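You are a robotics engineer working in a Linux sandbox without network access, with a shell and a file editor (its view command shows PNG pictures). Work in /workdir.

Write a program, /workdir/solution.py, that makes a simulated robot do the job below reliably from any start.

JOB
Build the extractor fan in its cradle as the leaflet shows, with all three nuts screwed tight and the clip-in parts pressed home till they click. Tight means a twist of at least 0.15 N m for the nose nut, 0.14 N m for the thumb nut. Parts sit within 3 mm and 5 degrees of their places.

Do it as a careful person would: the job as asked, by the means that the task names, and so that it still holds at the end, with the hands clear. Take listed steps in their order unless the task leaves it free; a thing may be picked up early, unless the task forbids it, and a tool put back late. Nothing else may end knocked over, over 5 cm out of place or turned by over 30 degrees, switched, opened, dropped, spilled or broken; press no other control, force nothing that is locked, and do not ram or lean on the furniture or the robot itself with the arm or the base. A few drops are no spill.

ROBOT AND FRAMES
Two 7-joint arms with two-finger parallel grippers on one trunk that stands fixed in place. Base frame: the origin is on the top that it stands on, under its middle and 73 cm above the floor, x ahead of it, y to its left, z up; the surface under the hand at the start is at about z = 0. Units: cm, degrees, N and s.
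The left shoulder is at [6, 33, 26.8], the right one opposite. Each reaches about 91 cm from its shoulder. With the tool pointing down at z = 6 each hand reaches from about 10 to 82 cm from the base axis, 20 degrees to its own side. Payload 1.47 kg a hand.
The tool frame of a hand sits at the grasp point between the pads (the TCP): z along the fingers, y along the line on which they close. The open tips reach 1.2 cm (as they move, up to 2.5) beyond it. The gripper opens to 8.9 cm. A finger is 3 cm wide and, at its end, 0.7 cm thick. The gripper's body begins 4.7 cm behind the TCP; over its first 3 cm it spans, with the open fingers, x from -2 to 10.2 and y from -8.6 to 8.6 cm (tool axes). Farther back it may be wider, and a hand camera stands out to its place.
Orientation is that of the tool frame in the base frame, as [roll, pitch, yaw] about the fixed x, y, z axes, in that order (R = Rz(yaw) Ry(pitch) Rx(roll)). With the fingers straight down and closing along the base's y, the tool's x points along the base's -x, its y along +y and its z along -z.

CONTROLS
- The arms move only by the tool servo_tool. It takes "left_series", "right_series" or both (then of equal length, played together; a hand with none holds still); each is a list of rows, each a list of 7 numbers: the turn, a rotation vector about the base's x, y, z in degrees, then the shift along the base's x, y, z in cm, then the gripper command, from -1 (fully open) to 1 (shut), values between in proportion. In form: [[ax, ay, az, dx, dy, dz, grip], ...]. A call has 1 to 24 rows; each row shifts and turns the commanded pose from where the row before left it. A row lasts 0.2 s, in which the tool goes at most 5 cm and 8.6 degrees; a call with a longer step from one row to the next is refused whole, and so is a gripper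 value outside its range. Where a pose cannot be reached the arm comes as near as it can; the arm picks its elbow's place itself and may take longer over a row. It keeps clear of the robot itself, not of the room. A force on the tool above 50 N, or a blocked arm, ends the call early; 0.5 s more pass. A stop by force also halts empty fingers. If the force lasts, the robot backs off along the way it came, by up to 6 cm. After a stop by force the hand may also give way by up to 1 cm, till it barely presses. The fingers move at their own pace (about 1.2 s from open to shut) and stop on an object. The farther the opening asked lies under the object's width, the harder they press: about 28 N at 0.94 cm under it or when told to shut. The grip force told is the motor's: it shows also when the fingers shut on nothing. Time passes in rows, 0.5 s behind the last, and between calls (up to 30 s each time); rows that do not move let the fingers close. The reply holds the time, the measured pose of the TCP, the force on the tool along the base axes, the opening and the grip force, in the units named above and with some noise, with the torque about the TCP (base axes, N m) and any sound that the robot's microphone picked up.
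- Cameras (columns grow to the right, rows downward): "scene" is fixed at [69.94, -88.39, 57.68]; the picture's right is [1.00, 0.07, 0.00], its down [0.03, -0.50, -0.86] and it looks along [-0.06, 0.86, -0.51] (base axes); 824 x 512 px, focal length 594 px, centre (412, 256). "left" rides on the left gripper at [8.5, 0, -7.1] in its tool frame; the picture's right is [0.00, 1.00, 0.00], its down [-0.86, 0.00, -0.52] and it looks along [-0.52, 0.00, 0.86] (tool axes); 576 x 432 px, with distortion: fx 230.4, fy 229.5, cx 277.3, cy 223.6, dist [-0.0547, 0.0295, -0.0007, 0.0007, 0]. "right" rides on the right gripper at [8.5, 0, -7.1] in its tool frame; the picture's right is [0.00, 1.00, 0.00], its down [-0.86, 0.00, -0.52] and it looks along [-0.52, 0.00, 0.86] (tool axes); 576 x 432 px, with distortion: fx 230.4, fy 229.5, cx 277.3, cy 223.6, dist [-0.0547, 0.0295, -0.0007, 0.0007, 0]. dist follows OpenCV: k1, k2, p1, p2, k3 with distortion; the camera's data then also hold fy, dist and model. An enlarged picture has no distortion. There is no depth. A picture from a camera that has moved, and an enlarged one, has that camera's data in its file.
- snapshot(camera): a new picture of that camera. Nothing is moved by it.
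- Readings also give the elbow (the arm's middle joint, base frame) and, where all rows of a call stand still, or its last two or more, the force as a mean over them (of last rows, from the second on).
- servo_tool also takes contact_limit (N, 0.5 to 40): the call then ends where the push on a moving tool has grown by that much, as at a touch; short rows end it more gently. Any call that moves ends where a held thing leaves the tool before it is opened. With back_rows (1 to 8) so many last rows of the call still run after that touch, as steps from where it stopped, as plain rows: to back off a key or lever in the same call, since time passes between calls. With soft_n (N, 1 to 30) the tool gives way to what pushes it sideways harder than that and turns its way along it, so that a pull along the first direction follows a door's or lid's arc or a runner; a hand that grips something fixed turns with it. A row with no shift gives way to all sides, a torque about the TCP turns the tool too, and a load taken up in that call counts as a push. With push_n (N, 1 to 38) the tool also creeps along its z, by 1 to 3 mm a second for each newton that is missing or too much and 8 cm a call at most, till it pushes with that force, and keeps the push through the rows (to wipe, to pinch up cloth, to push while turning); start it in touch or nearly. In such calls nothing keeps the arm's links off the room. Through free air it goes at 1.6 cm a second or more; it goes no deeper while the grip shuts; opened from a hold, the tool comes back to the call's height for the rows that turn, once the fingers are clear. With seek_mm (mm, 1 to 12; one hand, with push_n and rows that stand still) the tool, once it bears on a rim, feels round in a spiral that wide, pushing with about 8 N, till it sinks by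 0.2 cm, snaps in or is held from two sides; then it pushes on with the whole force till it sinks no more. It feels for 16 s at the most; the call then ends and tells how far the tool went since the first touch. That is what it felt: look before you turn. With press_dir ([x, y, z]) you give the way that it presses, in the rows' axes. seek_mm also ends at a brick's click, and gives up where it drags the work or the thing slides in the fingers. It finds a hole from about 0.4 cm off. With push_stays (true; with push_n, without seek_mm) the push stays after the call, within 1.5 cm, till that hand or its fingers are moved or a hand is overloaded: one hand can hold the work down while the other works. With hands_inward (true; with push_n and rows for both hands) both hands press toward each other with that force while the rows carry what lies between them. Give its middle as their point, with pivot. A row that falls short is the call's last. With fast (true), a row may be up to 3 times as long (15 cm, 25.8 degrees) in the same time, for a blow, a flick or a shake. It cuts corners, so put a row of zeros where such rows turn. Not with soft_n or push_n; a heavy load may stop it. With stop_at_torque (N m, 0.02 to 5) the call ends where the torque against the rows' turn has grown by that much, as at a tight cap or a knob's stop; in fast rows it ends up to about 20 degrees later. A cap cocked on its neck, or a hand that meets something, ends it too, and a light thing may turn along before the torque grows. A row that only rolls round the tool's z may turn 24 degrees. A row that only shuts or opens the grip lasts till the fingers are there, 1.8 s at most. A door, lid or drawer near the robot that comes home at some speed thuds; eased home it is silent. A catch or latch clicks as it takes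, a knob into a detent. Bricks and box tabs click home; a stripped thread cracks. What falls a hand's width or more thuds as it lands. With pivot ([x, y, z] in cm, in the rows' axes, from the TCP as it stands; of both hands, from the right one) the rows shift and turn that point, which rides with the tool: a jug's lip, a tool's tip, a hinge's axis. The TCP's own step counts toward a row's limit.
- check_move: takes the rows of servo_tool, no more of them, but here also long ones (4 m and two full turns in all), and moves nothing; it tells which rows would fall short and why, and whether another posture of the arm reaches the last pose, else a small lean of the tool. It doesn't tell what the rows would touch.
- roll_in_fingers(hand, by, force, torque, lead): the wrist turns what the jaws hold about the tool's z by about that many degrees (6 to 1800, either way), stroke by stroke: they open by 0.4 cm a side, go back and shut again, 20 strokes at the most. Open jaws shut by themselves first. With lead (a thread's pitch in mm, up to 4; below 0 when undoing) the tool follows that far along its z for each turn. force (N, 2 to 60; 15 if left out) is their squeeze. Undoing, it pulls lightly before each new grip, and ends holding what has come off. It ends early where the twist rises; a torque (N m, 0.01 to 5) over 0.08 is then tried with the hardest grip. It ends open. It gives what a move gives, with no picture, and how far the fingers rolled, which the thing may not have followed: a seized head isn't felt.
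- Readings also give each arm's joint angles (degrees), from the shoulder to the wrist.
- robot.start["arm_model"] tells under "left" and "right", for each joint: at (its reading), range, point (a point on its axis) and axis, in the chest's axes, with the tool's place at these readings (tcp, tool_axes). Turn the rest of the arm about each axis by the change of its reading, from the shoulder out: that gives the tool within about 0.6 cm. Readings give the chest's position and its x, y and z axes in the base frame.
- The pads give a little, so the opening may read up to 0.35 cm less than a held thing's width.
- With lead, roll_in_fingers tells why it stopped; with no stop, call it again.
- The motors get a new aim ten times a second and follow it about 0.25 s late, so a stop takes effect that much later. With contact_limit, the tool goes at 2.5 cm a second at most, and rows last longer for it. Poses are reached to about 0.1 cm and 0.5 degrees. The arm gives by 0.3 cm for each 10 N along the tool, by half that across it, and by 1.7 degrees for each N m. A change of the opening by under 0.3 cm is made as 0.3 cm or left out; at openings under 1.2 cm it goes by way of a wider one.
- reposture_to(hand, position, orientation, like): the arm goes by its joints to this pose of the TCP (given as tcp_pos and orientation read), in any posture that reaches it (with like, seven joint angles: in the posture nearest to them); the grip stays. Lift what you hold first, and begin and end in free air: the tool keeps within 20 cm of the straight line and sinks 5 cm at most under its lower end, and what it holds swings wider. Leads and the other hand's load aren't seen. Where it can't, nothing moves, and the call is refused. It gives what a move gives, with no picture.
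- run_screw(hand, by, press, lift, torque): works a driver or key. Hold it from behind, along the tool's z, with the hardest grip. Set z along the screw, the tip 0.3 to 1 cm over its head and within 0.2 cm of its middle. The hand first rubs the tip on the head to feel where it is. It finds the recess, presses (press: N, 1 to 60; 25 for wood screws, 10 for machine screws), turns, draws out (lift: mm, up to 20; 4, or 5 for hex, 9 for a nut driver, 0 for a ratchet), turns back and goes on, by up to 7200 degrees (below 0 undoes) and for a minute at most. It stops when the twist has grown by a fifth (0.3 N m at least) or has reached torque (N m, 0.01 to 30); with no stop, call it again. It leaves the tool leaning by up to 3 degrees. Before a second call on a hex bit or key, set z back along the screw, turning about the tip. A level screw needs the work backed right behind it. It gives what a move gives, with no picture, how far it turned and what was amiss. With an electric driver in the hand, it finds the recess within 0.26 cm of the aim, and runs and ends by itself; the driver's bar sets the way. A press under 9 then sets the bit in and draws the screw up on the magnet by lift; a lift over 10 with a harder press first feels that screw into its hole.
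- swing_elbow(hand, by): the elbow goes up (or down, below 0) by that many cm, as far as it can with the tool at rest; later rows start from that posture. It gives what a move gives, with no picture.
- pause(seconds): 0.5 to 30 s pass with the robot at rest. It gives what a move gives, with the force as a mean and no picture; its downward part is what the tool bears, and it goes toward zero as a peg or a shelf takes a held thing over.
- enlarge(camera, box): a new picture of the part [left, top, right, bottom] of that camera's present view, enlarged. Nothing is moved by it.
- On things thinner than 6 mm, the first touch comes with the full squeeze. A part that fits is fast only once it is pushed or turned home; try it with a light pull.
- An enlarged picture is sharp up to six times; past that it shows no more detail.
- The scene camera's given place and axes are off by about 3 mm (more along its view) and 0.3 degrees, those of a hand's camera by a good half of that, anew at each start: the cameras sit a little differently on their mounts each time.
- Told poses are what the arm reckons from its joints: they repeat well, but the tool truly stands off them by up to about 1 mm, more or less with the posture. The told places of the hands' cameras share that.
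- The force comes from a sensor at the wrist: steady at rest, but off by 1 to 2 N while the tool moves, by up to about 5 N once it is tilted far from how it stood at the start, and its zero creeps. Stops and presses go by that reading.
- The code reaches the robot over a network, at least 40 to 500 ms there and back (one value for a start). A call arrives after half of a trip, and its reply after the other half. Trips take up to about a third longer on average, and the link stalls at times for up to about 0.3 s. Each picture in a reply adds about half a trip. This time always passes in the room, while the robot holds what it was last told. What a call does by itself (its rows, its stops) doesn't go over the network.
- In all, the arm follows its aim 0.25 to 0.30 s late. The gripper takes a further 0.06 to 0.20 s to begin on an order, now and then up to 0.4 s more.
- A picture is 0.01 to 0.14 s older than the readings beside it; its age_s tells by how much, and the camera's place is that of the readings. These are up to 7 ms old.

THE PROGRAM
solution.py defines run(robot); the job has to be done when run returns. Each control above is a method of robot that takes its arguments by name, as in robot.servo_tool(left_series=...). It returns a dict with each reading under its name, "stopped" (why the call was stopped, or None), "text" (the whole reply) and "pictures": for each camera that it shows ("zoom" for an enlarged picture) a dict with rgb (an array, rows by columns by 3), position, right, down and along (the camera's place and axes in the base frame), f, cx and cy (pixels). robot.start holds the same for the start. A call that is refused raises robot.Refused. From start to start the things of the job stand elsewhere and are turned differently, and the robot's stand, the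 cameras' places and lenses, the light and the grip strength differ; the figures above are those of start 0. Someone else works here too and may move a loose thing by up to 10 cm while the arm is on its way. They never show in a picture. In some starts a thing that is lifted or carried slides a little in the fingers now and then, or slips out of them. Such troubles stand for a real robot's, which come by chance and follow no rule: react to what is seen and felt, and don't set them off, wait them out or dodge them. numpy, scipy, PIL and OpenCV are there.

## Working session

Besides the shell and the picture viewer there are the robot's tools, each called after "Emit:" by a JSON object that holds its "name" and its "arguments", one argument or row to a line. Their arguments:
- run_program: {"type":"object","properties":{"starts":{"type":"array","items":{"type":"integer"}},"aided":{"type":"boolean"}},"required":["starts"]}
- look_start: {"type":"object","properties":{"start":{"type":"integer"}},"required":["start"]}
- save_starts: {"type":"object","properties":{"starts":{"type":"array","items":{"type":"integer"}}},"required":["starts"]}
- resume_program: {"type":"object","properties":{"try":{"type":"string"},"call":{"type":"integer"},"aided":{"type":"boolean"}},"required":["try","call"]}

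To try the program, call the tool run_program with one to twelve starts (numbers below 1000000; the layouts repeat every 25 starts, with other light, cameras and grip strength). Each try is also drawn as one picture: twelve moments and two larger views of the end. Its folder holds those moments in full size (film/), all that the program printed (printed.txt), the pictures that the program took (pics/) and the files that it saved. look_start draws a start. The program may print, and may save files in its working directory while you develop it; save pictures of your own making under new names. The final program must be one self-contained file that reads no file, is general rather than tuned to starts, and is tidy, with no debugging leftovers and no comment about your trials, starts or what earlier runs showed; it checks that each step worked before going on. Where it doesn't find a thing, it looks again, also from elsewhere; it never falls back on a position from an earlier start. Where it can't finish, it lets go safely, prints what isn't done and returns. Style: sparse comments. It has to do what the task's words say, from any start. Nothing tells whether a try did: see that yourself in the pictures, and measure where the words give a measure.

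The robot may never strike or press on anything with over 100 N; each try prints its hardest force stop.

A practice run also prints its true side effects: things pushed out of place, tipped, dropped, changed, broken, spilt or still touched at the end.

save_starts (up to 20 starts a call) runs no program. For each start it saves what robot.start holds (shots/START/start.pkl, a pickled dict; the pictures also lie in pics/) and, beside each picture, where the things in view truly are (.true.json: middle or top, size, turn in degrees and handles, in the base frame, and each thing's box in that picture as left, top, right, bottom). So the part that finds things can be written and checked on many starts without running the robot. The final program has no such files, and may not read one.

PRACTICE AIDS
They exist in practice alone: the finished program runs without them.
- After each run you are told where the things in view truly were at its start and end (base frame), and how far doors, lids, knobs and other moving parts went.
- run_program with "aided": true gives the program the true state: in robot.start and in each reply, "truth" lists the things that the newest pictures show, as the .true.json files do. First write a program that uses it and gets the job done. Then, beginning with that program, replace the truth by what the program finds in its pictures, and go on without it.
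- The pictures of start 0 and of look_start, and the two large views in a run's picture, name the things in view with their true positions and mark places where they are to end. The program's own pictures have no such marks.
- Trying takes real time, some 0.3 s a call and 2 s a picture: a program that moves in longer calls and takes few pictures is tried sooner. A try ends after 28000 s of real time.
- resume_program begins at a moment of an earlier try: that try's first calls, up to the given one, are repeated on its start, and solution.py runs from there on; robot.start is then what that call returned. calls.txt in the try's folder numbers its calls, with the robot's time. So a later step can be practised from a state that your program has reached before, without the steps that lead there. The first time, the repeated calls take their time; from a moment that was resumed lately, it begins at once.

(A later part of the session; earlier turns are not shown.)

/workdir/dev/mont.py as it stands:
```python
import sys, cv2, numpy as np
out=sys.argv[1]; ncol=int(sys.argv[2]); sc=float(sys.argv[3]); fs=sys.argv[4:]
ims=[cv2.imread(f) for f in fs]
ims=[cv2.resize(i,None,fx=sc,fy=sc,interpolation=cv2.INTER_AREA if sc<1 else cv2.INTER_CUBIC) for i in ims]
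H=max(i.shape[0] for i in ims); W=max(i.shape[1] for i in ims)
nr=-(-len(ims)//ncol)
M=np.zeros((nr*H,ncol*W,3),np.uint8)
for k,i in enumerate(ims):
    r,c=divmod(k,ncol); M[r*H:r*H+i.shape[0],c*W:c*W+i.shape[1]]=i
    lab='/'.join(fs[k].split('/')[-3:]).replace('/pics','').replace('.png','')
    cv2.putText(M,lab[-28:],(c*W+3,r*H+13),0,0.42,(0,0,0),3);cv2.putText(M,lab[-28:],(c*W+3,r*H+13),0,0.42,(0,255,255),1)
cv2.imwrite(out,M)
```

```bash
cd /workdir && for s in 13 14 15 16 17 18 19 20 21 22 23 24; do echo "## $s"; grep -n -B3 -A1 -E "stopped:|stopped on its way|refused" runs/031_start$s/log.txt | cut -c1-175 | head -24; done
```

```text
## 13
83-  stroke 10 [0.02 0.02 0.14] [1.4 0.4 2. ] [0.01 0.14 0.01]
84-  stroke 10 [0.05 0.05 0.05] [1.3 0.4 1.5] [ 0.06  0.17 -0.01]
85-  stroke 10 [-0.02 -0.1  -0.08] [ 0.1 -0.8  0.2] [ 0.    0.2  -0.39]
86:    stopped: roll_in_fingers the twist at the wrist rose to the torque asked for
87-  roll [-0.03 -0.09 -0.1 ] the twist at the wrist rose to the torque asked for
--
106-  confirm timer module 0.94 [ 59.07 -45.42   1.19] [  -0.    -0.  -147.8] [-0.01  0.14  0.  ]
107-  top 0
108-t=506 timer module right slack 0.6 lean 0 -> None
109:    stopped: reposture_to stopped (right hand): the arm was blocked (upper arm on something outside); the commanded pose is now the measured one
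110:TROUBLE the right arm was stopped on its way
111-t=509 timer module right slack 0.6 lean 0 -> None
## 14
48-   pushed 46 [55.29 -7.53  7.9 ] [-2.1 -0.7 23.5] [0.05 0.1  0.  ]
49-    ['heard: snap']
50-   pushed 46 [55.24 -7.73  7.83] [-1.7 -3.4 31.8] [-0.32  0.43  0.07]
51:    stopped: servo_tool stopped in row 4 (right hand): the held thing left the tool; the commanded pose is now the measured one
52-  verify 0.92 [-0.   -0.03  0.08] [ 0.3 -0.6 -0.3]
--
84-  stroke 10 [ 0.07  0.11 -0.06] [0.7 1.2 1.6] [ 0.12 -0.03  0.01]
85-  stroke 10 [ 0.03  0.12 -0.02] [2.2 1.3 1. ] [ 0.06 -0.12  0.02]
86-  stroke 10 [-0.03 -0.09 -0.06] [-1.3  0.7  0.6] [ 0.   -0.01 -0.13]
87:    stopped: roll_in_fingers the twist at the wrist rose to the torque asked for
88-  roll [-0.05 -0.03 -0.06] the twist at the wrist rose to the torque asked for
--
110-  confirm timer module 0.92 [ 61.24 -45.7    1.2 ] [  -0.    -0.  -172.2] [-0.   -0.07  0.  ]
111-  top 1
112-  took timer module right 1.2 1.2
113:    stopped: reposture_to stopped (right hand): the held thing left the tool; the commanded pose is now the measured one
114-    ['heard: thud']
115:TROUBLE the right arm was stopped on its way
116-found timer module 0.69 [ 44.22 -21.77   0.91] [54.8  1.  -0.2]
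## 15
64-  stroke 10 [-0.11  0.01  0.04] [0.  0.2 0.2] [ 0.01 -0.04  0.  ]
65-  stroke 11 [-0.12  0.01 -0.08] [0.  0.4 2.6] [ 0.07  0.01 -0.01]
66-  stroke 10 [ 0.17  0.04 -0.06] [0.  1.1 0.4] [ 0.04 -0.07 -0.28]
67:    stopped: roll_in_fingers the twist at the wrist rose to the torque asked for
68-  roll [ 0.15 -0.   -0.07] the twist at the wrist rose to the torque asked for
## 16
70-  stroke 10 [-0.21 -0.03 -0.02] [ 0.5 -0.7 -0.3] [0.13 0.12 0.01]
71-  stroke 10 [-0.23 -0.03 -0.02] [-0.2 -0.4  2. ] [0.19 0.18 0.  ]
72-  stroke 10 [0.14 0.16 0.04] [ 0.6 -0.1 -0.1] [ 0.13  0.15 -0.13]
73:    stopped: roll_in_fingers the twist at the wrist rose to the torque asked for
74-  roll [0.24 0.14 0.01] the twist at the wrist rose to the torque asked for
## 17
64-  stroke 10 [ 0.11  0.   -0.04] [-0.7 -0.8 -0.5] [ 0.12 -0.06  0.01]
65-  stroke 11 [ 0.19 -0.03  0.04] [-1.8 -1.6  1.9] [-0.04 -0.15  0.03]
66-  stroke 10 [-0.15 -0.01 -0.08] [-0.6 -1.  -0.5] [ 0.12 -0.11 -0.1 ]
67:    stopped: roll_in_fingers the twist at the wrist rose to the torque asked for
68-  roll [-0.11  0.02 -0.1 ] the twist at the wrist rose to the torque asked for
## 18
96-  stroke 11 [0.06 0.   0.14] [0.  0.  0.2] [ 0.02  0.   -0.01]
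97-  roll [0.03 0.14 0.12] None
98-  stroke 10 [-0.   -0.02  0.17] [-0.1  0.8  0.2] [-0.03  0.01 -0.22]
99:    stopped: roll_in_fingers the twist at the wrist rose to the torque asked for
100-  roll [-0.05 -0.03  0.14] the twist at the wrist rose to the torque asked for
--
211-  stroke 11 [-0.09  0.09 -0.09] [1.6 2.1 0. ] [0.01 0.   0.03]
212-  stroke 11 [-0.07  0.09 -0.1 ] [1.3 3.  2.1] [0.   0.05 0.02]
213-  stroke 11 [-0.05 -0.09 -0.01] [ 0.9 -0.5  0. ] [-0.05  0.01 -0.21]
214:    stopped: roll_in_fingers the twist at the wrist rose to the torque asked for
215-  roll [-0.05 -0.18 -0.07] the twist at the wrist rose to the torque asked for
--
238-  stroke 11 [-0.02  0.04 -0.03] [-1.6 -2.6  3.4] [ 0.01 -0.1   0.03]
239-  stroke 10 [-0.06  0.04 -0.14] [ 1.2 -1.7  2.3] [ 0.06 -0.07 -0.01]
240-  stroke 10 [-0.05  0.03 -0.06] [ 0.4 -0.1  0.7] [-0.16 -0.03 -0.07]
241:    stopped: roll_in_fingers the twist at the wrist rose to the torque asked for
242-  roll [-0.03  0.03 -0.09] the twist at the wrist rose to the torque asked for
--
313-t=1476 slat right slack 0.6 lean 35 -> [48.36 30.47  1.2 ] [  0.    0.  114.7]
314-  confirm slat 0.91 [49.13 30.22  7.69] [ 90.    0.1 -97.3] [-0.    0.    0.01]
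315-  took slat right 0.92 0.9
316:refused [46.52 29.62  7.06] [-180.   -54.9   24.7] reposture_to was refused: it found no way there; nothing moved
317-  hold 0.84 [0.   0.01 0.  ] [ 0.1  0.1 -0.1] | slid 0.85 [0.03 0.01 0.04] [ 0.1  1.  -0.1]
--
## 19
85-  stroke 10 [-0.01  0.11 -0.07] [-0.7  0.4 -0.2] [0.18 0.07 0.01]
86-  stroke 11 [ 0.03  0.13 -0.11] [ 1.6  0.3 -0.3] [0.14 0.01 0.01]
87-  stroke 10 [ 0.02  0.04 -0.05] [ 0.4 -0.4  0.1] [ 0.13  0.07 -0.29]
88:    stopped: roll_in_fingers the twist at the wrist rose to the torque asked for
89-  roll [ 0.05  0.04 -0.08] the twist at the wrist rose to the torque asked for
--
92-  confirm timer module 0.82 [ 69.48 -43.92   1.72] [103.2 -21.3 144.3] [ 0.04  0.06 -0.01]
93-  top 1
94-t=542 timer module right slack 0.6 lean 13 -> [ 61.56 -44.9    1.79] [ 90.   -0.  -63.2]
95:    stopped: reposture_to stopped (right hand): the arm was blocked (upper arm on something outside); the commanded pose is now the measured one
96:TROUBLE the right arm was stopped on its way
97-t=547 timer module right slack 0.6 lean 13 -> [ 61.56 -44.9    1.79] [ 90.   -0.  -63.2]
98:    stopped: servo_tool stopped in row 2 (right hand): the arm was blocked (upper arm on something outside); the commanded pose is now the measured one
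99:TROUBLE the right arm was stopped on its way
100-t=550 timer module right slack 0.6 lean 13 -> [ 61.56 -44.9    1.79] [ 90.   -0.  -63.2]
101:    stopped: servo_tool stopped in row 1 (right hand): the arm was blocked (upper arm on something outside); the commanded pose is now the measured one
102:TROUBLE the right arm was stopped on its way
103-t=553 timer module right slack 0.6 lean 13 -> [ 61.56 -44.9    1.79] [ 90.   -0.  -63.2]
104-  confirm timer module 0.91 [ 69.48 -43.94   1.71] [102.7 -20.9 143.9] [-0.   -0.01 -0.01]
105-  top 0
106:    stopped: servo_tool stopped in row 1 (right hand): the arm was blocked (upper arm on something outside); the commanded pose is now the measured one
107-  took timer module right 2.49 2.5
--
113-  confirm timer module 0.9 [ 61.54 -44.91   1.79] [ 90.    0.  -63.2] [-0.06  0.05 -0.  ]
## 20
102-  stroke 10 [-0.13  0.03  0.11] [ 0.8 -0.8  0. ] [ 0.13 -0.08  0.01]
103-  stroke 11 [-0.18 -0.02  0.02] [ 2.7 -1.   0. ] [ 0.15 -0.2   0.03]
104-  stroke 10 [ 0.19 -0.08  0.03] [-0.4 -0.5 -0.4] [ 0.14 -0.01 -0.18]
105:    stopped: roll_in_fingers the twist at the wrist rose to the torque asked for
106-  roll [ 0.14 -0.11  0.05] the twist at the wrist rose to the torque asked for
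107-  verify 0.74 [-0.    0.01 -0.02] [-0.4  2.  -0. ]
108-== step 4 timer module call 305 t=595
109:    stopped: reposture_to stopped (right hand): the arm was blocked (upper arm on something outside); the commanded pose is now the measured one
110:TROUBLE the right arm was stopped on its way
111-  confirm timer module 0.93 [ 66.47 -35.63   1.82] [90.   0.  95.9] [-0.03  0.04 -0.01]
--
244-  stroke 11 [ 0.02  0.1  -0.13] [-1.4  0.5  2.6] [ 0.15 -0.05  0.02]
245-  stroke 11 [ 0.04  0.09 -0.13] [ 0.6  2.1 -0.2] [ 0.11 -0.11  0.01]
246-  stroke 10 [-0.06  0.14 -0.14] [0.2 0.9 1. ] [ 0.16  0.04 -0.06]
247:    stopped: roll_in_fingers the twist at the wrist rose to the torque asked for
248-  roll [-0.01  0.17 -0.14] the twist at the wrist rose to the torque asked for
--
271-  stroke 11 [-0.05  0.16 -0.14] [-1.1  3.   0.1] [ 0.13 -0.12  0.02]
272-  stroke 11 [-0.03  0.17 -0.18] [-0.7  3.6  0.2] [ 0.01 -0.01  0.01]
273-  stroke 10 [-0.06 -0.01 -0.06] [-0.5  0.9  0.6] [-0.04  0.02 -0.12]
274:    stopped: roll_in_fingers the twist at the wrist rose to the torque asked for
275-  roll [-0.08 -0.05 -0.12] the twist at the wrist rose to the torque asked for
276-  verify 0.79 [ 0.02  0.   -0.08] [ 0.5  1.3 -0. ]
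277-== step 11 pilot lens call 782 t=1426
## 21
38-  lowered 1.39 of 1.4 [-0.    0.02] [-0.2  0.   0.9] [ 0.03 -0.06  0.  ]
39-   pushed 11 [ 55.17 -12.39   7.38] [-1.3  0.1  9.8] [-0.15  0.11 -0.02]
40-  firmer 1.37 [-0.01  0.02]
41:    stopped: servo_tool stopped in row 2 (right hand): it sank and bears again, or is held from two sides; the commanded pose is now the measured one
42-  sought 0.2 [-0.12 -0.19] stopped in row 2 (right hand): it sank and bears again, or is held from two sides; the commanded pose is now the measured one
--
88-  stroke 11 [-0.02 -0.09  0.18] [-0.2 -0.9 -0.4] [ 0.1   0.01 -0.02]
89-  stroke 11 [-0.03 -0.12  0.06] [-0.1 -0.1  2.1] [0.07 0.09 0.  ]
90-  stroke 10 [ 0.08 -0.11  0.01] [ 1.1 -1.   0.5] [ 0.11  0.02 -0.27]
91:    stopped: roll_in_fingers the twist at the wrist rose to the torque asked for
92-  roll [ 0.07 -0.08 -0.02] the twist at the wrist rose to the torque asked for
--
218-  stroke 10 [ 0.01 -0.12 -0.13] [ 1.3 -3.2 -0.3] [0.07 0.   0.01]
219-  stroke 11 [ 0.04 -0.12 -0.13] [ 0.4 -3.   1.6] [ 0.08 -0.02  0.  ]
220-  stroke 11 [ 0.02  0.13 -0.05] [-2.5  4.2  1.6] [ 0.08  0.11 -0.06]
221:    stopped: roll_in_fingers the twist at the wrist rose to the torque asked for
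222-  roll [-0.03  0.06 -0.02] the twist at the wrist rose to the torque asked for
--
231-  hold 0.76 [ 0.   -0.01 -0.  ] [0. 0. 0.] | slid 0.73 [ 0.   -0.01 -0.01] [0.2 1.6 0. ]
232-  base 0.0 [0.06 0.02 0.03] [-0.07  0.   -0.17]
233-  lowered 1.2 of 1.2 [-0.   -0.02] [0.2 0.2 0.5] [0.15 0.02 0.01]
234:    stopped: servo_tool stopped in row 2 (right hand): it sank and bears again, or is held from two sides; the commanded pose is now the measured one
235-  sought 0.46 [-0.23  0.08] stopped in row 2 (right hand): it sank and bears again, or is held from two sides; the commanded pose is now the measured one
--
## 22
20-t=114 motor left slack 0.6 lean 1 -> [64.24  7.46  1.2 ] [  0.    0.  -77.5]
21-  confirm motor 0.87 [70.56 21.61  0.87] [-0.6 26.7 13. ] [ 0.08 -0.04  0.12]
22-  took motor left 3.6 3.6
23:    stopped: reposture_to stopped (left hand): the held thing left the tool; the commanded pose is now the measured one
24:TROUBLE the left arm was stopped on its way
25-found motor 0.87 [64.33  7.34  1.14] [ 0.   0.  14.2]
--
86-  stroke 11 [0.15 0.14 0.02] [0.1 0.9 2.3] [ 0.16 -0.15 -0.02]
87-  stroke 10 [ 0.09  0.15 -0.06] [0.3 0.5 1.1] [ 0.13 -0.03  0.01]
88-  stroke 10 [-0.02  0.1  -0.08] [-0.8 -1.6  0.6] [ 0.12 -0.03 -0.25]
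89:    stopped: roll_in_fingers the twist at the wrist rose to the torque asked for
90-  roll [-0.05  0.08 -0.1 ] the twist at the wrist rose to the torque asked for
--
212-  stroke 10 [-0.06  0.13 -0.13] [-0.6 -0.5  0.1] [ 0.11 -0.08  0.  ]
213-  stroke 11 [-0.07  0.13 -0.11] [-1.1  0.1  2.6] [ 0.12 -0.05  0.04]
214-  stroke 11 [-0.04 -0.07 -0.07] [ 0.9 -1.8  0.3] [ 0.07 -0.02 -0.06]
215:    stopped: roll_in_fingers the twist at the wrist rose to the torque asked for
216-  roll [-0.08 -0.07 -0.08] the twist at the wrist rose to the torque asked for
--
239-  stroke 11 [ 0.04 -0.12 -0.1 ] [-2.4 -1.9  2.7] [-0.13  0.02  0.  ]
240-  stroke 11 [ 0.02  0.04 -0.06] [-0.4  1.   2.7] [-0.15  0.03 -0.05]
241-  stroke 10 [-0.02  0.03 -0.11] [0.6 0.9 0.3] [-0.21 -0.04 -0.13]
242:    stopped: roll_in_fingers the twist at the wrist rose to the torque asked for
243-  roll [-0.    0.01 -0.12] the twist at the wrist rose to the torque asked for
## 23
42-   pushed 46 [55.26 -7.54  7.9 ] [-2.2 -1.2 24.6] [-0.14  0.15  0.02]
43-    ['heard: snap']
44-   pushed 46 [55.23 -7.79  7.82] [-1.7 -3.2 31.7] [-0.36  0.37  0.06]
45:    stopped: servo_tool stopped in row 3 (right hand): the held thing left the tool; the commanded pose is now the measured one
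46-  verify 0.91 [ 0.02 -0.03  0.09] [ 0.3 -0.4 -1.2]
--
70-  stroke 10 [0.11 0.18 0.  ] [0.3 3.3 1.4] [0.05 0.05 0.01]
71-  stroke 10 [ 0.05  0.17 -0.02] [-0.8  2.4 -0.1] [0.14 0.05 0.01]
72-  stroke 11 [ 0.1   0.24 -0.02] [0.8 0.8 0.8] [-0.02 -0.04 -0.01]
73:    stopped: roll_in_fingers the twist at the wrist rose to the torque asked for
74-  roll [ 0.2   0.26 -0.03] the twist at the wrist rose to the torque asked for
--
90-  took timer module right 3.61 3.6
91-  hold 0.9 [-0.05 -0.04  0.  ] [ 0.  -0.   0.1] | slid 0.85 [ 0.03 -0.05 -0.1 ] [0.  0.3 0.2]
92-  down [ 0.1  -0.03  0.17]
93:    stopped: servo_tool stopped in row 2 (right hand): the arm was blocked (upper arm on something outside); the commanded pose is now the measured one
94:    stopped: servo_tool stopped in row 2 (right hand): the arm was blocked (upper arm on something outside); the commanded pose is now the measured one
95:    stopped: servo_tool stopped in row 1 (right hand): the arm was blocked (upper arm on something outside); the commanded pose is now the measured one
96-  confirm timer module 0.93 [ 60.36 -45.58   1.19] [  0.    0.  -54.6] [ 0.03 -0.03 -0.01]
## 24
79-  stroke 10 [-0.09  0.08  0.05] [1.2 1.6 0.1] [0.03 0.07 0.01]
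80-  stroke 10 [-0.1   0.08  0.03] [-1.5  1.8  2.8] [0.16 0.22 0.02]
81-  stroke 10 [ 0.01  0.07 -0.1 ] [ 0.8  1.2 -0.1] [-0.05  0.07 -0.11]
82:    stopped: roll_in_fingers the twist at the wrist rose to the torque asked for
83-  roll [ 0.02  0.07 -0.12] the twist at the wrist rose to the torque asked for
--
164-  confirm terminal block 0.88 [ 43.33 -44.35   1.98] [90.  -0.   0.9] [-0.02 -0.01 -0.01]
165-  top 1
166-  took terminal block right 2.99 3.0
167:refused [ 60.22 -46.78  12.  ] [180.  -54.8  31.1] reposture_to was refused: it found no way there; nothing moved
168-  hold 0.9 [ 0.01 -0.03  0.  ] [ 0.   0.3 -0.1] | slid 0.86 [-0.41 -0.01  0.54] [ 0.2 -1.8 -0.1]
--
236-  stroke 11 [-0.06  0.11  0.07] [-1.9  3.5  3.4] [-0.13  0.08  0.02]
237-  stroke 11 [-0.14  0.09 -0.02] [1.3 2.8 2.9] [-0.03  0.13  0.02]
238-  stroke 11 [-0.05  0.04 -0.11] [0.2 0.5 0.5] [-0.16  0.08 -0.13]
239:    stopped: roll_in_fingers the twist at the wrist rose to the torque asked for
240-  roll [-0.08  0.09 -0.11] the twist at the wrist rose to the torque asked for
--
255-  hold 0.79 [ 0.05 -0.02  0.  ] [0. 0. 0.] | slid 0.75 [ 0.   -0.01  0.06] [ 0.2  1.1 -0. ]
256-  base 0.78 [ 0.04 -0.03  0.  ] [-0.03 -0.02 -0.08]
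257-  lowered 1.19 of 1.2 [0.03 0.01] [-0.8 -0.4  0.2] [-0.06  0.08 -0.01]
258:    stopped: servo_tool stopped in row 2 (right hand): it sank and bears again, or is held from two sides; the commanded pose is now the measured one
259-  sought 0.5 [-0.15 -0.03] stopped in row 2 (right hand): it sank and bears again, or is held from two sides; the commanded pose is now the measured one
--
```

```bash
cd /workdir && python3 dev/mont.py /tmp/m.png 2 1.0 runs/031_start16/k018_verify_module.jpg runs/031_start15/k0*_verify_block.jpg runs/031_start24/k0*_verify_module.jpg runs/031_start20/k0*_verify_cover.jpg; ls runs/031_start16 | head -80 | tr '\n' ' '
```

```text
calls.txt ck00.pkl ck01.pkl ck02.pkl ck03.pkl ck04.pkl film film.png k001_hold_motor.jpg k002_base_housing.jpg k003_verify_motor.jpg k004_hold_hood.jpg k005_base_housing.jpg k006_verify_hood.jpg k007_hold_impeller.jpg k008_base_housing.jpg k009_verify_impeller.jpg k010_hold_nut.jpg k011_hold_nut.jpg k012_base_housing.jpg k013_verify_nut.jpg k014_hold_module.jpg k015_hold_module.jpg k016_hold_module.jpg k017_base_housing.jpg k018_verify_module.jpg k019_hold_frame.jpg log.txt pics printed.txt solution.py 
```

View /tmp/m.png

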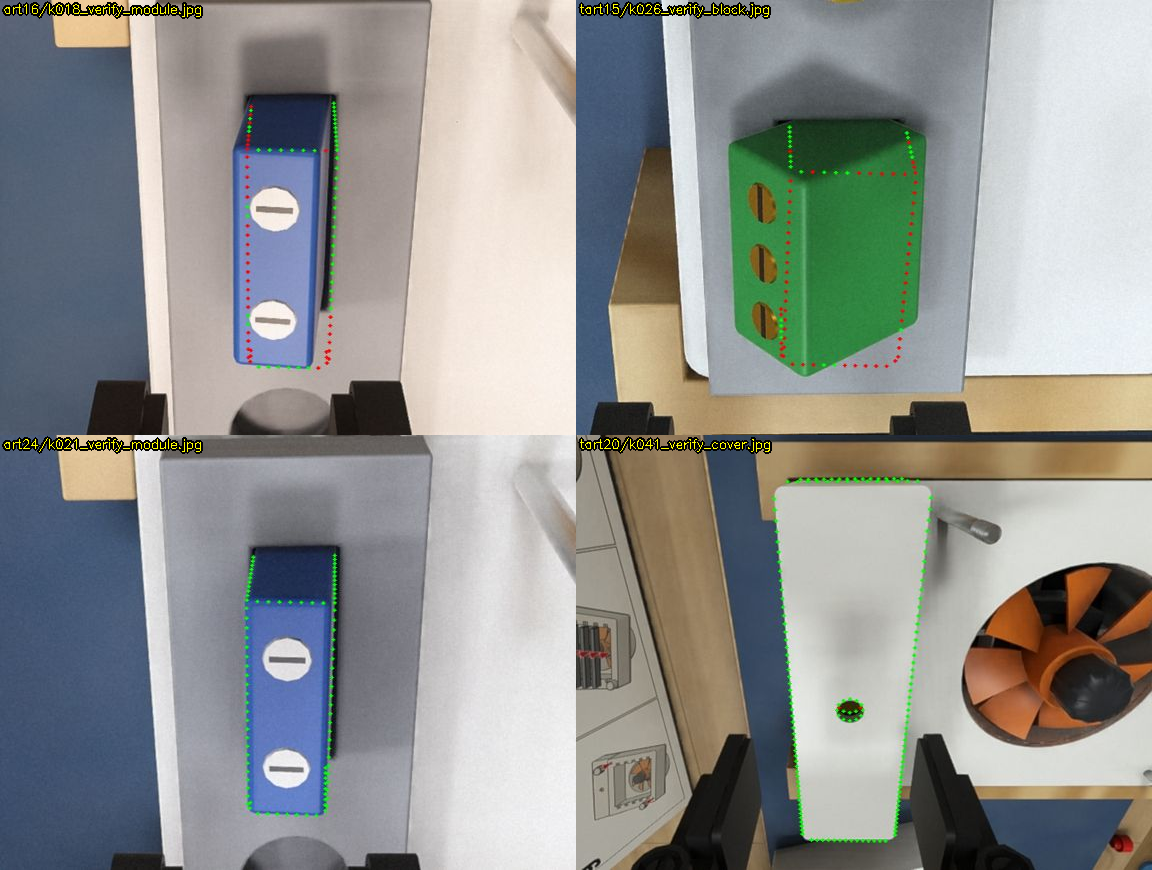

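```bash
cd /workdir && awk '/== step 6/,0' runs/031_start15/log.txt | cut -c1-170 | head -40; for s in 18 19 20 21 22 24; do echo "## $s";  awk '/== step 4/,/== step 8/' runs/031_start$s/log.txt | grep -E "lowered|pushed|snap|verify|firmer|sought|wiggle|pressing|== step| -> None" | cut -c1-110; done | head -150
```

```text
== step 6 terminal block call 374 t=577
  confirm terminal block 0.93 [ 38.9  -41.28   2.01] [90.   0.  74.4] [0.02 0.01 0.01]
  top 2
t=585 terminal block right slack 0.6 lean 0 -> [ 40.11 -45.28   1.99] [90.  -0.  74.4]
  confirm terminal block 0.92 [ 38.88 -41.28   1.99] [90.  -0.  73.9] [-0.02 -0.01 -0.02]
  top 0
  took terminal block right 2.2 2.2
  hold 0.85 [0.02 0.05 0.  ] [ 0.1 -0.  -0. ] | slid 0.85 [-0.    0.05  0.03] [ 0.6 -0.6 -0. ]
  down [-0.    0.   -0.01]
  confirm terminal block 0.91 [ 40.1  -45.29   1.99] [90.   0.  73.9] [-0.01 -0.01 -0.  ]
  top 0
t=608 terminal block right slack 0.6 lean 35 -> [ 63.17 -45.64   1.19] [  0.    0.  133.9]
  confirm terminal block 0.91 [ 40.11 -45.27   1.98] [90.   0.  73.9] [ 0.01  0.03 -0.01]
  top 1
  took terminal block right 3.0 3.0
  hold 0.84 [0.07 0.07 0.  ] [-0.1  0.3  0.1] | slid 0.82 [ 0.1   0.07 -0.05] [-0.2  0.7  0.1]
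  down [-0.04  0.    0.12]
  confirm terminal block 0.89 [ 63.16 -45.68   1.19] [ -0.    0.  133.9] [ 0.04 -0.05 -0.  ]
  top 1
t=632 terminal block right slack 0.6 lean 0 -> None
  confirm terminal block 0.93 [ 63.08 -45.66   1.19] [  0.    0.  133.7] [-0.08  0.02  0.  ]
  top 1
  took terminal block right 1.6 1.6
  hold 0.83 [0.   0.08 0.  ] [ 0.   0.1 -0. ] | slid 0.77 [-0.    0.1  -0.05] [ 0.5 -0.2 -0.1]
  base 0.94 [-0.02 -0.01 -0.03] [-0.03  0.   -0.26]
  lowered 0.7 of 0.8 [0.03 0.03] [-0.1 -0.3 -0.2] [-0.1   0.02  0.  ]
   pushed 11 [ 44.51 -12.22  10.86] [1.9 0.9 0.5] [-0.06 -0.15  0.03]
   pushed 11 [ 44.5  -12.22  10.84] [ 0.6 -0.2 10.2] [-0.09 -0.06  0.02]
  firmer 0.14 [-0.07  0.01]
   pushed 12 [ 44.5  -12.21  10.83] [-0.2 -0.6 11.9] [-0.11 -0.01  0.01]
   pushed 26 [ 44.5  -12.23  10.81] [-0.6 -0.3 21.3] [-0.02 -0.01  0.01]
    ['heard: snap']
   pushed 26 [ 44.51 -12.21  10.74] [-0.2  0.5 25.1] [-0.19  0.06 -0.04]
    ['heard: pop']
  verify 0.28 [ 0.01 -0.    0.04] [ 0.9  0.5 -2.6]
TROUBLE the terminal block does not sit in its place
found terminal block 0.49 [ 43.82 -29.46   1.7 ] [ 91.1 -10.2  -0.8]
found terminal block 0.31 [63.38 11.82  1.19] [  0.    0.  117.2]
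found terminal block 0.53 [ 58.01 -29.36   1.6 ] [ 98.5  14.3 178.7]
TROUBLE the terminal block is not to be seen
## 18
== step 4 timer module call 330 t=595
t=631 timer module right slack 0.6 lean 0 -> None
  lowered 0.65 of 0.8 [0.04 0.01] [ 0.2  0.5 -0.3] [-0.05  0.02  0.01]
   pushed 12 [44.62 -3.07 11.37] [0.2 0.6 7.2] [-0.02  0.06  0.02]
   pushed 12 [44.62 -3.07 11.34] [-0.7  0.2 12.1] [-0.05  0.1   0.01]
   pushed 26 [44.59 -3.08 11.18] [-0.5 -0.9 17.3] [0.01 0.05 0.02]
    ['heard: snap']
   pushed 26 [44.59 -3.07 10.8 ] [ 1.5  1.9 19.8] [-0.15  0.03  0.  ]
  verify 0.64 [-0.04 -0.01  0.1 ] [ 1.9 -2.6 -0.2]
== step 5 capacitor call 379 t=668
t=701 capacitor right slack 0.6 lean 0 -> None
  lowered 0.54 of 0.8 [-0.   -0.02] [ 0.6  0.5 -0.4] [-0.01  0.01  0.02]
   pushed 12 [44.6  -7.56 11.3 ] [-1.4 -1.7  8.2] [-0.09  0.03  0.01]
   pushed 12 [44.59 -7.57 11.21] [0.  0.  9.6] [-0.03 -0.05  0.02]
   pushed 12 [44.58 -7.56 11.15] [-0.9 -0.5 11.6] [-0.05 -0.04  0.02]
    ['heard: snap']
   pushed 26 [44.57 -7.58 10.78] [ 0.3  1.1 14.6] [-0.01 -0.04  0.01]
  verify 0.89 [-0.02  0.01 -0.04] [ 0.5 -1.1 -0. ]
== step 6 terminal block call 425 t=737
t=771 terminal block right slack 0.6 lean 0 -> None
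  lowered 0.14 of 0.8 [-0.01 -0.06] [0.4 0.  0.8] [ 0.04 -0.03  0.02]
   pushed 12 [ 44.62 -12.1   10.97] [-2.4 -0.1 11.4] [-0.02  0.06  0.05]
   pushed 26 [ 44.6  -12.08  10.95] [-3.8 -1.3 21.6] [-0.04  0.12  0.06]
   pushed 26 [ 44.58 -12.09  10.94] [-1.1 -0.2 23.3] [-0.02  0.05  0.03]
    ['heard: snap']
   pushed 26 [ 44.54 -12.09  10.83] [ 0.1  0.9 24.1] [-0.07  0.11  0.02]
  verify 0.92 [-0.05 -0.01  0.15] [ 1.2 -0.6 -0.5]
== step 7 wiring cover call 472 t=808
t=808 wiring cover right slack 0.6 lean 0 -> None
  lowered 0.13 of 1.0 [0.03 0.04] [ 0.  -0.2  0.7] [ 0.02 -0.01  0.02]
   pushed 12 [44.63 -7.63 10.75] [-0.4 -1.3 10.6] [-0.09  0.21  0.02]
   wiggled [44.63 -7.63 10.75] [-1.7 -0.1 11. ] [-0.15  0.17 -0.05]
    ['heard: snap']
   pushed 26 [44.58 -7.63 10.64] [-2.2 -1.1 17.8] [-0.21  0.23  0.03]
  verify 0.86 [-0.03  0.03 -0.02] [-0.3 -1.2 -0.2]
== step 8 front frame call 494 t=850
## 19
== step 4 timer module call 284 t=531
t=612 timer module right slack 0.6 lean 0 -> None
  lowered 0.65 of 0.8 [0.   0.05] [0.  0.8 0. ] [ 0.06 -0.02  0.01]
   pushed 12 [44.74 -3.08 11.28] [-2.1  1.4  6.9] [0.07 0.05 0.01]
   pushed 12 [44.72 -3.07 11.16] [-1.7  0.1 10.2] [0.04 0.04 0.  ]
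   pushed 12 [44.71 -3.08 11.11] [-0.5  1.1 10.6] [ 0.06 -0.01  0.  ]
    ['heard: snap']
   pushed 26 [44.71 -3.06 10.76] [ 2.4  1.9 13.2] [ 0.   -0.05 -0.01]
  verify 0.69 [-0.05 -0.01  0.06] [ 1.7 -1.9 -0.1]
== step 5 capacitor call 355 t=654
t=720 capacitor right slack 0.6 lean 0 -> None
  lowered 0.58 of 0.8 [0.03 0.03] [ 0.1 -0.1  0. ] [ 0.02 -0.07  0.01]
   pushed 12 [44.64 -7.53 11.42] [-0.4  0.1  8.1] [ 0.04 -0.06  0.01]
   pushed 12 [44.63 -7.56 11.39] [-0.5  0.2 11.2] [ 0.03 -0.05  0.01]
   pushed 26 [44.62 -7.54 11.22] [ 0.5 -0.5 16.9] [ 0.03 -0.1   0.02]
    ['heard: snap']
   pushed 26 [44.62 -7.55 10.87] [ 1.2  0.2 20.9] [ 0.02 -0.05  0.01]
  verify 0.88 [-0.01  0.01 -0.  ] [ 0.3 -0.5 -0. ]
== step 6 terminal block call 419 t=765
t=831 terminal block right slack 0.6 lean 0 -> None
  lowered 0.68 of 0.8 [ 0.   -0.03] [-0.2 -0.1  0.1] [ 0.   -0.04  0.02]
   pushed 11 [ 44.63 -12.15  11.  ] [2.4 0.8 0.5] [ 0.03 -0.09  0.03]
   pushed 11 [ 44.63 -12.17  10.96] [ 0.9  1.2 10.3] [ 0.02 -0.01  0.02]
  firmer 0.14 [-0.11 -0.07]
   pushed 12 [ 44.63 -12.16  10.96] [ 0.9 -0.2 12.1] [-0.02 -0.02  0.02]
   pushed 26 [ 44.65 -12.13  10.93] [-1.1 -0.8 22.6] [0.   0.02 0.02]
    ['heard: snap']
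   pushed 26 [ 44.66 -12.15  10.85] [-1.3 -0.4 24.9] [-0.12  0.11  0.02]
  verify 0.91 [-0.01 -0.    0.11] [ 1.6 -0.6 -1. ]
== step 7 wiring cover call 485 t=876
t=876 wiring cover right slack 0.6 lean 0 -> None
  lowered 1.01 of 1.0 [0.05 0.03] [0.  0.  1.1] [-0.09 -0.03  0.01]
   pushed 11 [44.79 -7.46 11.63] [-1.1 -0.5 10.9] [0.13 0.23 0.08]
  firmer 1.01 [0.01 0.02]
  lowered 0.14 of 1.0 [-0.06 -0.01] [0.5 0.7 1.5] [-0.01 -0.02  0.02]
   pushed 12 [44.65 -7.55 10.76] [-0.4  0.2 11.4] [-0.09  0.2   0.01]
   wiggled [44.66 -7.56 10.76] [ 0.5  1.3 10.6] [-0.03  0.03 -0.07]
   pushed 26 [44.69 -7.56 10.75] [-1.2  0.  19.1] [-0.12  0.18  0.  ]
    ['heard: snap']
   pushed 26 [44.67 -7.51 10.64] [-1.3 -0.9 26.1] [-0.14  0.27  0.02]
  verify 0.8 [-0.02  0.04  0.03] [-0.5 -0.9 -0.3]
== step 8 front frame call 519 t=936
## 20
== step 4 timer module call 305 t=595
t=668 timer module right slack 0.6 lean 0 -> None
  lowered 0.69 of 0.8 [-0.    0.04] [0.1 0.3 0.2] [-0.06 -0.02 -0.01]
   pushed 11 [44.58 -3.03 11.36] [0.7 0.5 6.9] [-0.09 -0.05  0.01]
   pushed 11 [44.57 -3.06 11.3 ] [ 0.4  0.4 10.3] [-0.06 -0.01 -0.01]
  firmer 0.6 [-0.03 -0.  ]
   pushed 12 [44.57 -3.06 11.29] [-0.4 -0.4 12.1] [-0.06  0.01 -0.01]
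   pushed 26 [44.56 -3.06 11.1 ] [-0.6 -1.  18.9] [-0.09  0.01  0.  ]
    ['heard: snap']
   pushed 26 [44.56 -3.07 10.78] [ 1.9  2.1 19.4] [-0.14  0.01 -0.01]
  verify 0.65 [-0.03 -0.01  0.12] [ 1.7 -1.8 -0.5]
== step 5 capacitor call 377 t=711
t=746 capacitor right slack 0.6 lean 0 -> None
  lowered 0.61 of 0.8 [ 0.   -0.01] [-0.1 -0.1  0.6] [-0.04  0.    0.  ]
   pushed 12 [44.62 -7.57 11.4 ] [ 0.6 -0.1  7.1] [ 0.03 -0.06  0.  ]
   pushed 12 [44.61 -7.57 11.36] [ 1.1 -0.4 10.7] [-0.01 -0.06  0.  ]
   pushed 26 [44.57 -7.58 11.15] [-0.6  0.  18.4] [-0.01 -0.04  0.  ]
    ['heard: snap']
   pushed 26 [44.56 -7.58 10.82] [ 3.2  2.2 18.3] [-0.01 -0.03  0.01]
  verify 0.86 [ 0.01 -0.02 -0.03] [ 0.6 -0.5  0. ]
== step 6 terminal block call 423 t=789
t=852 terminal block left slack 0.6 lean 0 -> None
  lowered 0.6 of 0.8 [-0.01 -0.01] [-0.3 -0.1  0.3] [ 0.18 -0.09  0.  ]
   pushed 12 [ 44.68 -12.25  10.97] [ 1.9 -1.6  1. ] [ 0.14 -0.13  0.01]
   pushed 12 [ 44.67 -12.27  10.95] [0.8 0.1 8.9] [ 0.23 -0.05  0.  ]
   pushed 12 [ 44.67 -12.26  10.95] [ 0.7 -0.6 11. ] [ 0.23 -0.06  0.01]
   pushed 26 [ 44.66 -12.27  10.93] [ 0.4  0.3 18.5] [ 0.23 -0.07  0.01]
    ['heard: snap']
   pushed 26 [ 44.7  -12.24  10.82] [ 0.1  0.7 23.9] [0.33 0.06 0.  ]
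  verify 0.89 [-0.01  0.01  0.06] [-1.1 -1.1 -0.6]
== step 7 wiring cover call 491 t=902
t=902 wiring cover right slack 0.6 lean 0 -> None
t=917 wiring cover right slack 0.6 lean 0 -> None
  lowered 0.17 of 1.0 [-0.02  0.05] [-0.5  0.   0.9] [ 0.01 -0.11  0.  ]
   pushed 12 [44.62 -7.43 10.75] [-0.5 -0.1  8.8] [-0.02  0.    0.  ]
   pushed 12 [44.63 -7.42 10.74] [-0.7  0.4 11.7] [-0.05  0.06 -0.01]
   wiggled [44.61 -7.39 10.74] [-1.   0.2 13.7] [-0.01  0.09 -0.08]
   pushed 26 [44.63 -7.39 10.72] [-1.5 -0.5 21.7] [-0.08  0.23 -0.01]
    ['heard: snap']
   pushed 26 [44.59 -7.42 10.61] [ 0.1 -0.5 24.4] [-0.13  0.3  -0.01]
  verify 0.86 [-0.03  0.02  0.17] [-0.7 -1.1  0.2]
== step 8 front frame call 527 t=965
## 21
== step 4 timer module call 265 t=479
t=547 timer module right slack 0.6 lean 0 -> None
  lowered 0.56 of 0.8 [ 0.01 -0.01] [0.  0.4 0.2] [0.06 0.   0.01]
   pushed 12 [44.66 -7.89 11.33] [-0.1 -0.2  8.3] [ 0.05  0.04 -0.01]
   pushed 12 [44.66 -7.9  11.26] [-0.1 -0.4 10.7] [0.06 0.03 0.  ]
   pushed 26 [44.62 -7.93 11.09] [-0.2 -0.6 17. ] [0.04 0.03 0.  ]
    ['heard: snap']
   pushed 26 [44.62 -7.92 10.85] [ 1.2 -0.2 21.1] [-0.07  0.06  0.01]
  verify 0.67 [-0.05 -0.   -0.05] [ 1.2 -1.9 -0.2]
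== step 5 capacitor call 328 t=583
t=644 capacitor right slack 0.6 lean 0 -> None
  lowered 0.57 of 0.8 [-0.   -0.01] [-0.1 -0.1  0.3] [0.05 0.01 0.  ]
   pushed 12 [ 44.63 -12.41  11.28] [-0.4  0.   8.2] [0.05 0.03 0.02]
   pushed 12 [ 44.61 -12.41  11.19] [ 0.2  0.5 10.4] [0.06 0.02 0.  ]
    ['heard: snap']
   pushed 26 [ 44.58 -12.42  10.75] [ 2.4  1.8 11. ] [ 0.11 -0.06  0.  ]
  verify 0.85 [-0.02  0.02 -0.07] [ 0.2 -1.2 -0. ]
== step 6 terminal block call 391 t=684
t=689 terminal block right slack 0.3 lean 0 -> None
  lowered 0.69 of 0.8 [0.   0.02] [0.  0.1 0.6] [0.02 0.05 0.01]
   pushed 11 [ 44.64 -16.97  11.05] [2.4 1.1 0.8] [ 0.12 -0.04 -0.02]
   pushed 11 [ 44.63 -16.98  10.97] [ 0.9  1.1 10.6] [0.1  0.02 0.01]
  firmer 0.11 [-0.1  -0.08]
   pushed 26 [ 44.66 -16.94  10.95] [-1.9 -1.4 21.9] [0.03 0.11 0.  ]
   pushed 26 [ 44.66 -16.93  10.95] [-1.1 -0.7 24.7] [ 0.04  0.1  -0.01]
  verify 0.93 [-0.01 -0.    0.05] [ 1.  -0.4  0.9]
```

```bash
cd /workdir && for s in 26 27 30 33 35; do echo "## $s";  awk '/== step 4/,/== step 5/' runs/024_start$s/log.txt | tail -9 | cut -c1-130; done; ls runs; tail -30 runs/031_start16/printed.txt; sed -n 268,282p runs/031_start16/calls.txt | cut -c1-250
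```

```text
## 26
  hold 0.91 [-0.05  0.11 -0.  ] [ 0.1  0.1 -0.2] | slid 0.89 [-0.    0.1  -0.06] [ 0.9  0.2 -0.3]
  base 0.89 [-0.01  0.04 -0.06] [-0.08 -0.04 -0.18]
  lowered 0.79 of 0.8 [ 0.05 -0.02]
  pushed 10 [44.62 -3.07 11.3 ] [ 0.4 -0.6  0.9]
  firmer 0.54 [ 0.05 -0.03]
    ['heard: snap']
  pushed 26 [44.61 -3.09 10.78] [-0.5 -2.   1.8]
  verify 0.93 [ 0.   -0.   -0.07] [ 0.8 -0.2 -0.4]
== step 5 capacitor call 382 t=623
## 27
  top 1
  took timer module right 1.2 1.2
  hold 0.85 [ 0.05 -0.01  0.  ] [ 0.   0.  -0.3] | slid 0.85 [-0.   -0.06  0.06] [-0.4 -0.   1.2]
  base 0.9 [ 0.02 -0.04 -0.04] [-0.11 -0.14  0.05]
  lowered 0.64 of 0.8 [-0.02  0.03]
    ['heard: snap']
  pushed 26 [44.73 -3.2  10.74] [0.  0.  0.4]
  verify 0.9 [-0.01 -0.   -0.01] [ 1.1 -1.1 -0. ]
== step 5 capacitor call 334 t=532
## 30
  top 1
  took timer module right 1.19 1.2
  hold 0.88 [0.   0.04 0.  ] [ 0.1  0.  -0.4] | slid 0.9 [-0.    0.05 -0.01] [ 0.4  0.9 -0.6]
  base 0.9 [-0.02 -0.08 -0.07] [-0.12 -0.12  0.11]
  lowered 0.62 of 0.8 [0.06 0.02]
    ['heard: snap']
  pushed 26 [44.71 -3.21 10.84] [-0.9 -0.5  0.9]
  verify 0.91 [ 0.02 -0.   -0.03] [ 1.1 -0.2 -0. ]
== step 5 capacitor call 359 t=558
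## 33
  hold 0.88 [-0.05  0.01  0.  ] [-0.   0.  -0.3] | slid 0.88 [-0.    0.02 -0.06] [-0.   1.2 -0.7]
  base 0.89 [ 0.01  0.06 -0.05] [-0.11 -0.07 -0.25]
  lowered 0.67 of 0.8 [-0.   -0.04]
  pushed 10 [44.63 -3.05 11.33] [ 1.2 -0.6  1. ]
  firmer 0.59 [-0.01 -0.03]
    ['heard: snap']
  pushed 26 [44.63 -3.07 10.79] [-0.1 -1.8  1.6]
  verify 0.92 [ 0.02 -0.   -0.04] [ 1.2  0.4 -0.3]
== step 5 capacitor call 342 t=630
## 35
  lowered 0.67 of 0.8 [-0.01 -0.06]
  pushed 10 [39.87 -8.22 11.4 ] [-0.8 -0.5  0.4]
  firmer 0.6 [-0.01 -0.07]
  pushed 26 [39.86 -8.21 11.04] [-0.6  0.1 -1.7]
  verify 0.91 [ 0.02 -0.01  0.23] [ 1.2 -0.5  0.4]
    ['heard: snap']
  pressed [0.03 0.   0.09] [-1.4 -0.6  2.2] stopped in row 20 (right hand): the force on the tool changed by as much as was asked;
  verify 0.84 [ 0.05 -0.    0.03] [1.4 0.6 1.2]
== step 5 capacitor call 349 t=552
002_start0
003_start0
004_start0
005_start0
006_start0
007_start0
008_start0
009_start0
010_start0
011_start0
012_start0
013_start0
014_start1
014_start10
015_start0
015_start1
015_start10
015_start11
015_start2
015_start3
015_start4
015_start5
015_start6
015_start7
015_start8
015_start9
016_start10
017_start0
018_start1
018_start10
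018_start11
018_start2
018_start3
018_start4
018_start5
018_start6
018_start7
018_start8
018_start9
019_start3
020_start3
021_start3
022_start3
023_start0
023_start1
023_start11
023_start2
023_start5
023_start8
024_start25
024_start26
024_start27
024_start28
024_start29
024_start30
024_start31
024_start32
024_start33
024_start34
024_start35
024_start36
025_start3
026_start35
027_start29
028_start29
029_start29
030_start29
031_start13
031_start14
031_start15
031_start16
031_start17
031_start18
031_start19
031_start20
031_start21
031_start22
031_start23
031_start24
Stopped: the timer module is not where it was. Not fitted: timer module, capacitor, terminal block, wiring cover, front frame, thumb nut, thumb nut, pilot lens, slat, slat, slat, slat, slat
268 467.0 s servo_tool
269 467.2 s enlarge
270 468.4 s servo_tool
271 469.3 s servo_tool
272 471.4 s reposture_to
273 472.6 s servo_tool
274 472.8 s enlarge
275 475.5 s servo_tool
276 477.3 s servo_tool
277 478.8 s servo_tool
278 481.1 s servo_tool
279 482.3 s servo_tool
280 486.4 s reposture_to
281 487.6 s servo_tool
282 487.8 s enlarge
```

```bash
cd /workdir && cat dev/off.py; cat dev/t8.py | head -40; ls runs/031_start19/film; sed -n 88,114p runs/031_start19/log.txt | cut -c1-150;  sed -n 278,292p runs/031_start20/log.txt | cut -c1-150; sed -n 96,112p runs/031_start13/log.txt | cut -c1-150
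```

```text
import os; os.makedirs('/tmp/w',exist_ok=True); os.chdir('/tmp/w')
exec(open('/workdir/solution.py').read())
def from_ck(path):
    state=pickle.load(open('/workdir/runs/'+path,'rb'))
    class Fake: start=state['start']
    b=_Builder(Fake())
    b.bench.housing.pose = Pose(*state['housing']); b.bench.mat.pose = b.bench.housing.pose * MAT_UNDER_HOUSING
    b.bench.clutter = Blocks(*state['clutter'])
    for t, (p, loose, top) in zip(b.bench.things, state['things']): t.pose, t.loose, t.top_known = p and Pose(*p), loose, top
    for a, (o, s, c) in zip(b.arms, state['arms']): a.offset, a.skew, a.command = o, Pose(*s), c
    if path<'026':
        c=b.bench.clutter[:1]; R=c.axes[0].T; foot=c.mid[0]-R@[-3.8,0,16.5]; P=Pose(foot,R@turn(Y,38))
        board = Blocks.spanning((-1, 0, -21.3, 21.3, 0, 30.3), (-10, 0, -21.3, 21.3, 0, 20))
        b.bench.clutter=board.at(P*Pose([-0.3, 0, 0.4], turn(Y, -30)))+b.bench.clutter[1:]
    for a in b.arms: a.mind(b.bench.clutter)
    b.planner = Planner(b.bench, b.arms); b.todo = SEATS[state['n']:]
    return b
def rpy(p,e): return Pose(p,Rotation.from_euler('xyz',e,degrees=True).as_matrix())
def thing_of(b,kind): return next(t for t in b.bench.things if t.kind is kind and t.loose)
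def pic(run,n,b=None,arm=None):
    import json; from PIL import Image
    d=json.load(open(f'/workdir/runs/{run}/pics/{n:03d}_zoom.json')); d['rgb']=np.array(Image.open(f'/workdir/runs/{run}/pics/{n:03d}_zoom.png').convert('RGB'))
    return d
exec(open('/workdir/dev/off.py').read())
cv2.setNumThreads(1)
def one(job):
    n,rest,seed=job
    rng=np.random.default_rng(seed)
    b=from_ck(f'024_start33/ck{n:02d}.pkl'); seat=SEATS[n]; t=thing_of(b,seat.kind); R={'up':UPRIGHT,'side':ON_SIDE,'end':ON_END,'down':UPTURNED}[rest]
    while True:
        spot=b.bench.mat.pose([rng.uniform(-13,13),rng.uniform(-38,38),0])
        p=b.bench.lowered(t.kind,centred(t.kind,spot,turn(Z,rng.uniform(0,360))@R))
        if t.kind.body.at(p).clearance(b.bench.bodies(t)+b.planner.taken.at(Pose(-6*Z)))>1.5: break
    t.pose=p; out=[]; t0=time.time(); m0=np.round(t.middle)
    for k in range(7):
        move=b.planner.next_move(t,seat)
        if not move: out.append('FAIL'); break
        part,arm,grasp,place=move
        if place is None: out.append('seat'); break
        out.append(f"{'' if part is t else '('+part.kind.name+')'}{arm.side[0]}{round(angle((part.pose*grasp.hold).R[:,2],-Z))}>{np.round(place.R[2],1).tolist()}".replace(' ','')); part.pose=b.bench.levelled(part.kind,place,35) or place
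    return f"{t.kind.name:14s}{rest:5s}{m0} {time.time()-t0:4.0f}s "+' '.join(out)
if __name__=='__main__':
    from multiprocessing import Pool
    J=[(0,'side'),(1,'side'),(1,'down'),(3,'side'),(3,'down'),(4,'end'),(4,'down'),(5,'down'),(6,'down'),(7,'end'),(7,'down'),(9,'side'),(9,'down'),(11,'side'),(11,'down'),(13,'end')]
    if len(sys.argv)>1: J=[j for j in J if str(j[0]) in sys.argv[1:]]
    with Pool(2) as p:
        for r in p.imap(one,[(n,r,s+10*n) for n,r in J for s in range(3)]): print(r,flush=True)
00_0s.png
01_59s.png
02_126s.png
03_202s.png
04_285s.png
05_435s.png
06_598s.png
07_862s.png
08_1010s.png
09_1244s.png
10_1457s.png
11_1726s.png
    stopped: roll_in_fingers the twist at the wrist rose to the torque asked for
  roll [ 0.05  0.04 -0.08] the twist at the wrist rose to the torque asked for
  verify 0.65 [-0.   -0.01 -0.29] [ 1.6 -1.6 -0. ]
== step 4 timer module call 284 t=531
  confirm timer module 0.82 [ 69.48 -43.92   1.72] [103.2 -21.3 144.3] [ 0.04  0.06 -0.01]
  top 1
t=542 timer module right slack 0.6 lean 13 -> [ 61.56 -44.9    1.79] [ 90.   -0.  -63.2]
    stopped: reposture_to stopped (right hand): the arm was blocked (upper arm on something outside); the commanded pose is now the measured one
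TROUBLE the right arm was stopped on its way
t=547 timer module right slack 0.6 lean 13 -> [ 61.56 -44.9    1.79] [ 90.   -0.  -63.2]
    stopped: servo_tool stopped in row 2 (right hand): the arm was blocked (upper arm on something outside); the commanded pose is now the measured on
TROUBLE the right arm was stopped on its way
t=550 timer module right slack 0.6 lean 13 -> [ 61.56 -44.9    1.79] [ 90.   -0.  -63.2]
    stopped: servo_tool stopped in row 1 (right hand): the arm was blocked (upper arm on something outside); the commanded pose is now the measured on
TROUBLE the right arm was stopped on its way
t=553 timer module right slack 0.6 lean 13 -> [ 61.56 -44.9    1.79] [ 90.   -0.  -63.2]
  confirm timer module 0.91 [ 69.48 -43.94   1.71] [102.7 -20.9 143.9] [-0.   -0.01 -0.01]
  top 0
    stopped: servo_tool stopped in row 1 (right hand): the arm was blocked (upper arm on something outside); the commanded pose is now the measured on
  took timer module right 2.49 2.5
  hold 0.89 [0.11 0.05 0.  ] [-0.1  0.2 -0. ] | slid 0.81 [-0.09  0.05  0.21] [ 0.1  0.6 -0. ]
  down [ 0.02 -0.06 -0.  ]
  confirm timer module 0.92 [ 61.6  -44.96   1.79] [ 90.    0.  -63.5] [ 0.02 -0.   -0.  ]
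  top 0
t=583 timer module right slack 0.6 lean 55 -> [ 60.44 -45.46   1.19] [  0.    0.  176.5]
  confirm timer module 0.9 [ 61.54 -44.91   1.79] [ 90.    0.  -63.2] [-0.06  0.05 -0.  ]
  top 1
t=1426 pilot lens right slack 0.6 lean 10 -> [ 51.29 -25.96   1.4 ] [ 24.   -0.  179.7]
    stopped: reposture_to stopped (right hand): the arm was blocked (upper arm on something outside); the commanded pose is now the measured one
TROUBLE the right arm was stopped on its way
t=1431 pilot lens right slack 0.6 lean 10 -> [ 51.29 -25.96   1.4 ] [ 24.   -0.  179.7]
    stopped: servo_tool stopped in row 2 (right hand): the arm was blocked (upper arm on something outside); the commanded pose is now the measured on
TROUBLE the right arm was stopped on its way
t=1434 pilot lens right slack 0.6 lean 10 -> [ 51.29 -25.96   1.4 ] [ 24.   -0.  179.7]
    stopped: servo_tool stopped in row 1 (right hand): the arm was blocked (upper arm on something outside); the commanded pose is now the measured on
TROUBLE the right arm was stopped on its way
t=1436 pilot lens right slack 0.6 lean 10 -> [ 51.29 -25.96   1.4 ] [ 24.   -0.  179.7]
  confirm pilot lens 0.88 [ 69.89 -29.55   0.81] [90.  -0.  89.5] [-0.04 -0.   -0.02]
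  flipped 0.74
  took pilot lens right 1.56 1.6
  hold 0.85 [0.03 0.05 0.  ] [-0.   0.2 -0.1] | slid 0.85 [ 0.03  0.05 -0.02] [-0.1  1.1 -0.2]
  down [ 0.03 -0.06  0.05]
  hold 0.8 [ 0.04 -0.05  0.  ] [-0.1  0.1  0.4] | slid 0.85 [-0.   -0.05  0.05] [-0.4 -0.   0.5]
  down [-0.    0.01  0.03]
  confirm timer module 0.91 [ 60.18 -44.82   1.79] [ 90.   -0.  -58.4] [-0.01  0.05 -0.  ]
  top 0
t=482 timer module right slack 0.6 lean 55 -> [ 59.12 -45.53   1.19] [   0.     0.  -148.4]
  confirm timer module 0.89 [ 60.16 -44.94   1.79] [ 90.   -0.  -58.3] [-0.02 -0.12  0.  ]
  top 1
  took timer module right 3.6 3.6
  hold 0.84 [ 0.04 -0.03  0.  ] [-0.1  0.1  0.3] | slid 0.86 [ 0.03 -0.03  0.08] [ 0.3 -1.5  0.1]
  down [-0.03 -0.04 -0.02]
  confirm timer module 0.94 [ 59.07 -45.42   1.19] [  -0.    -0.  -147.8] [-0.01  0.14  0.  ]
  top 0
t=506 timer module right slack 0.6 lean 0 -> None
    stopped: reposture_to stopped (right hand): the arm was blocked (upper arm on something outside); the commanded pose is now the measured one
TROUBLE the right arm was stopped on its way
t=509 timer module right slack 0.6 lean 0 -> None
  confirm timer module 0.93 [ 59.01 -45.54   1.19] [  -0.    -0.  -147.8] [-0.05 -0.12 -0.  ]
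```

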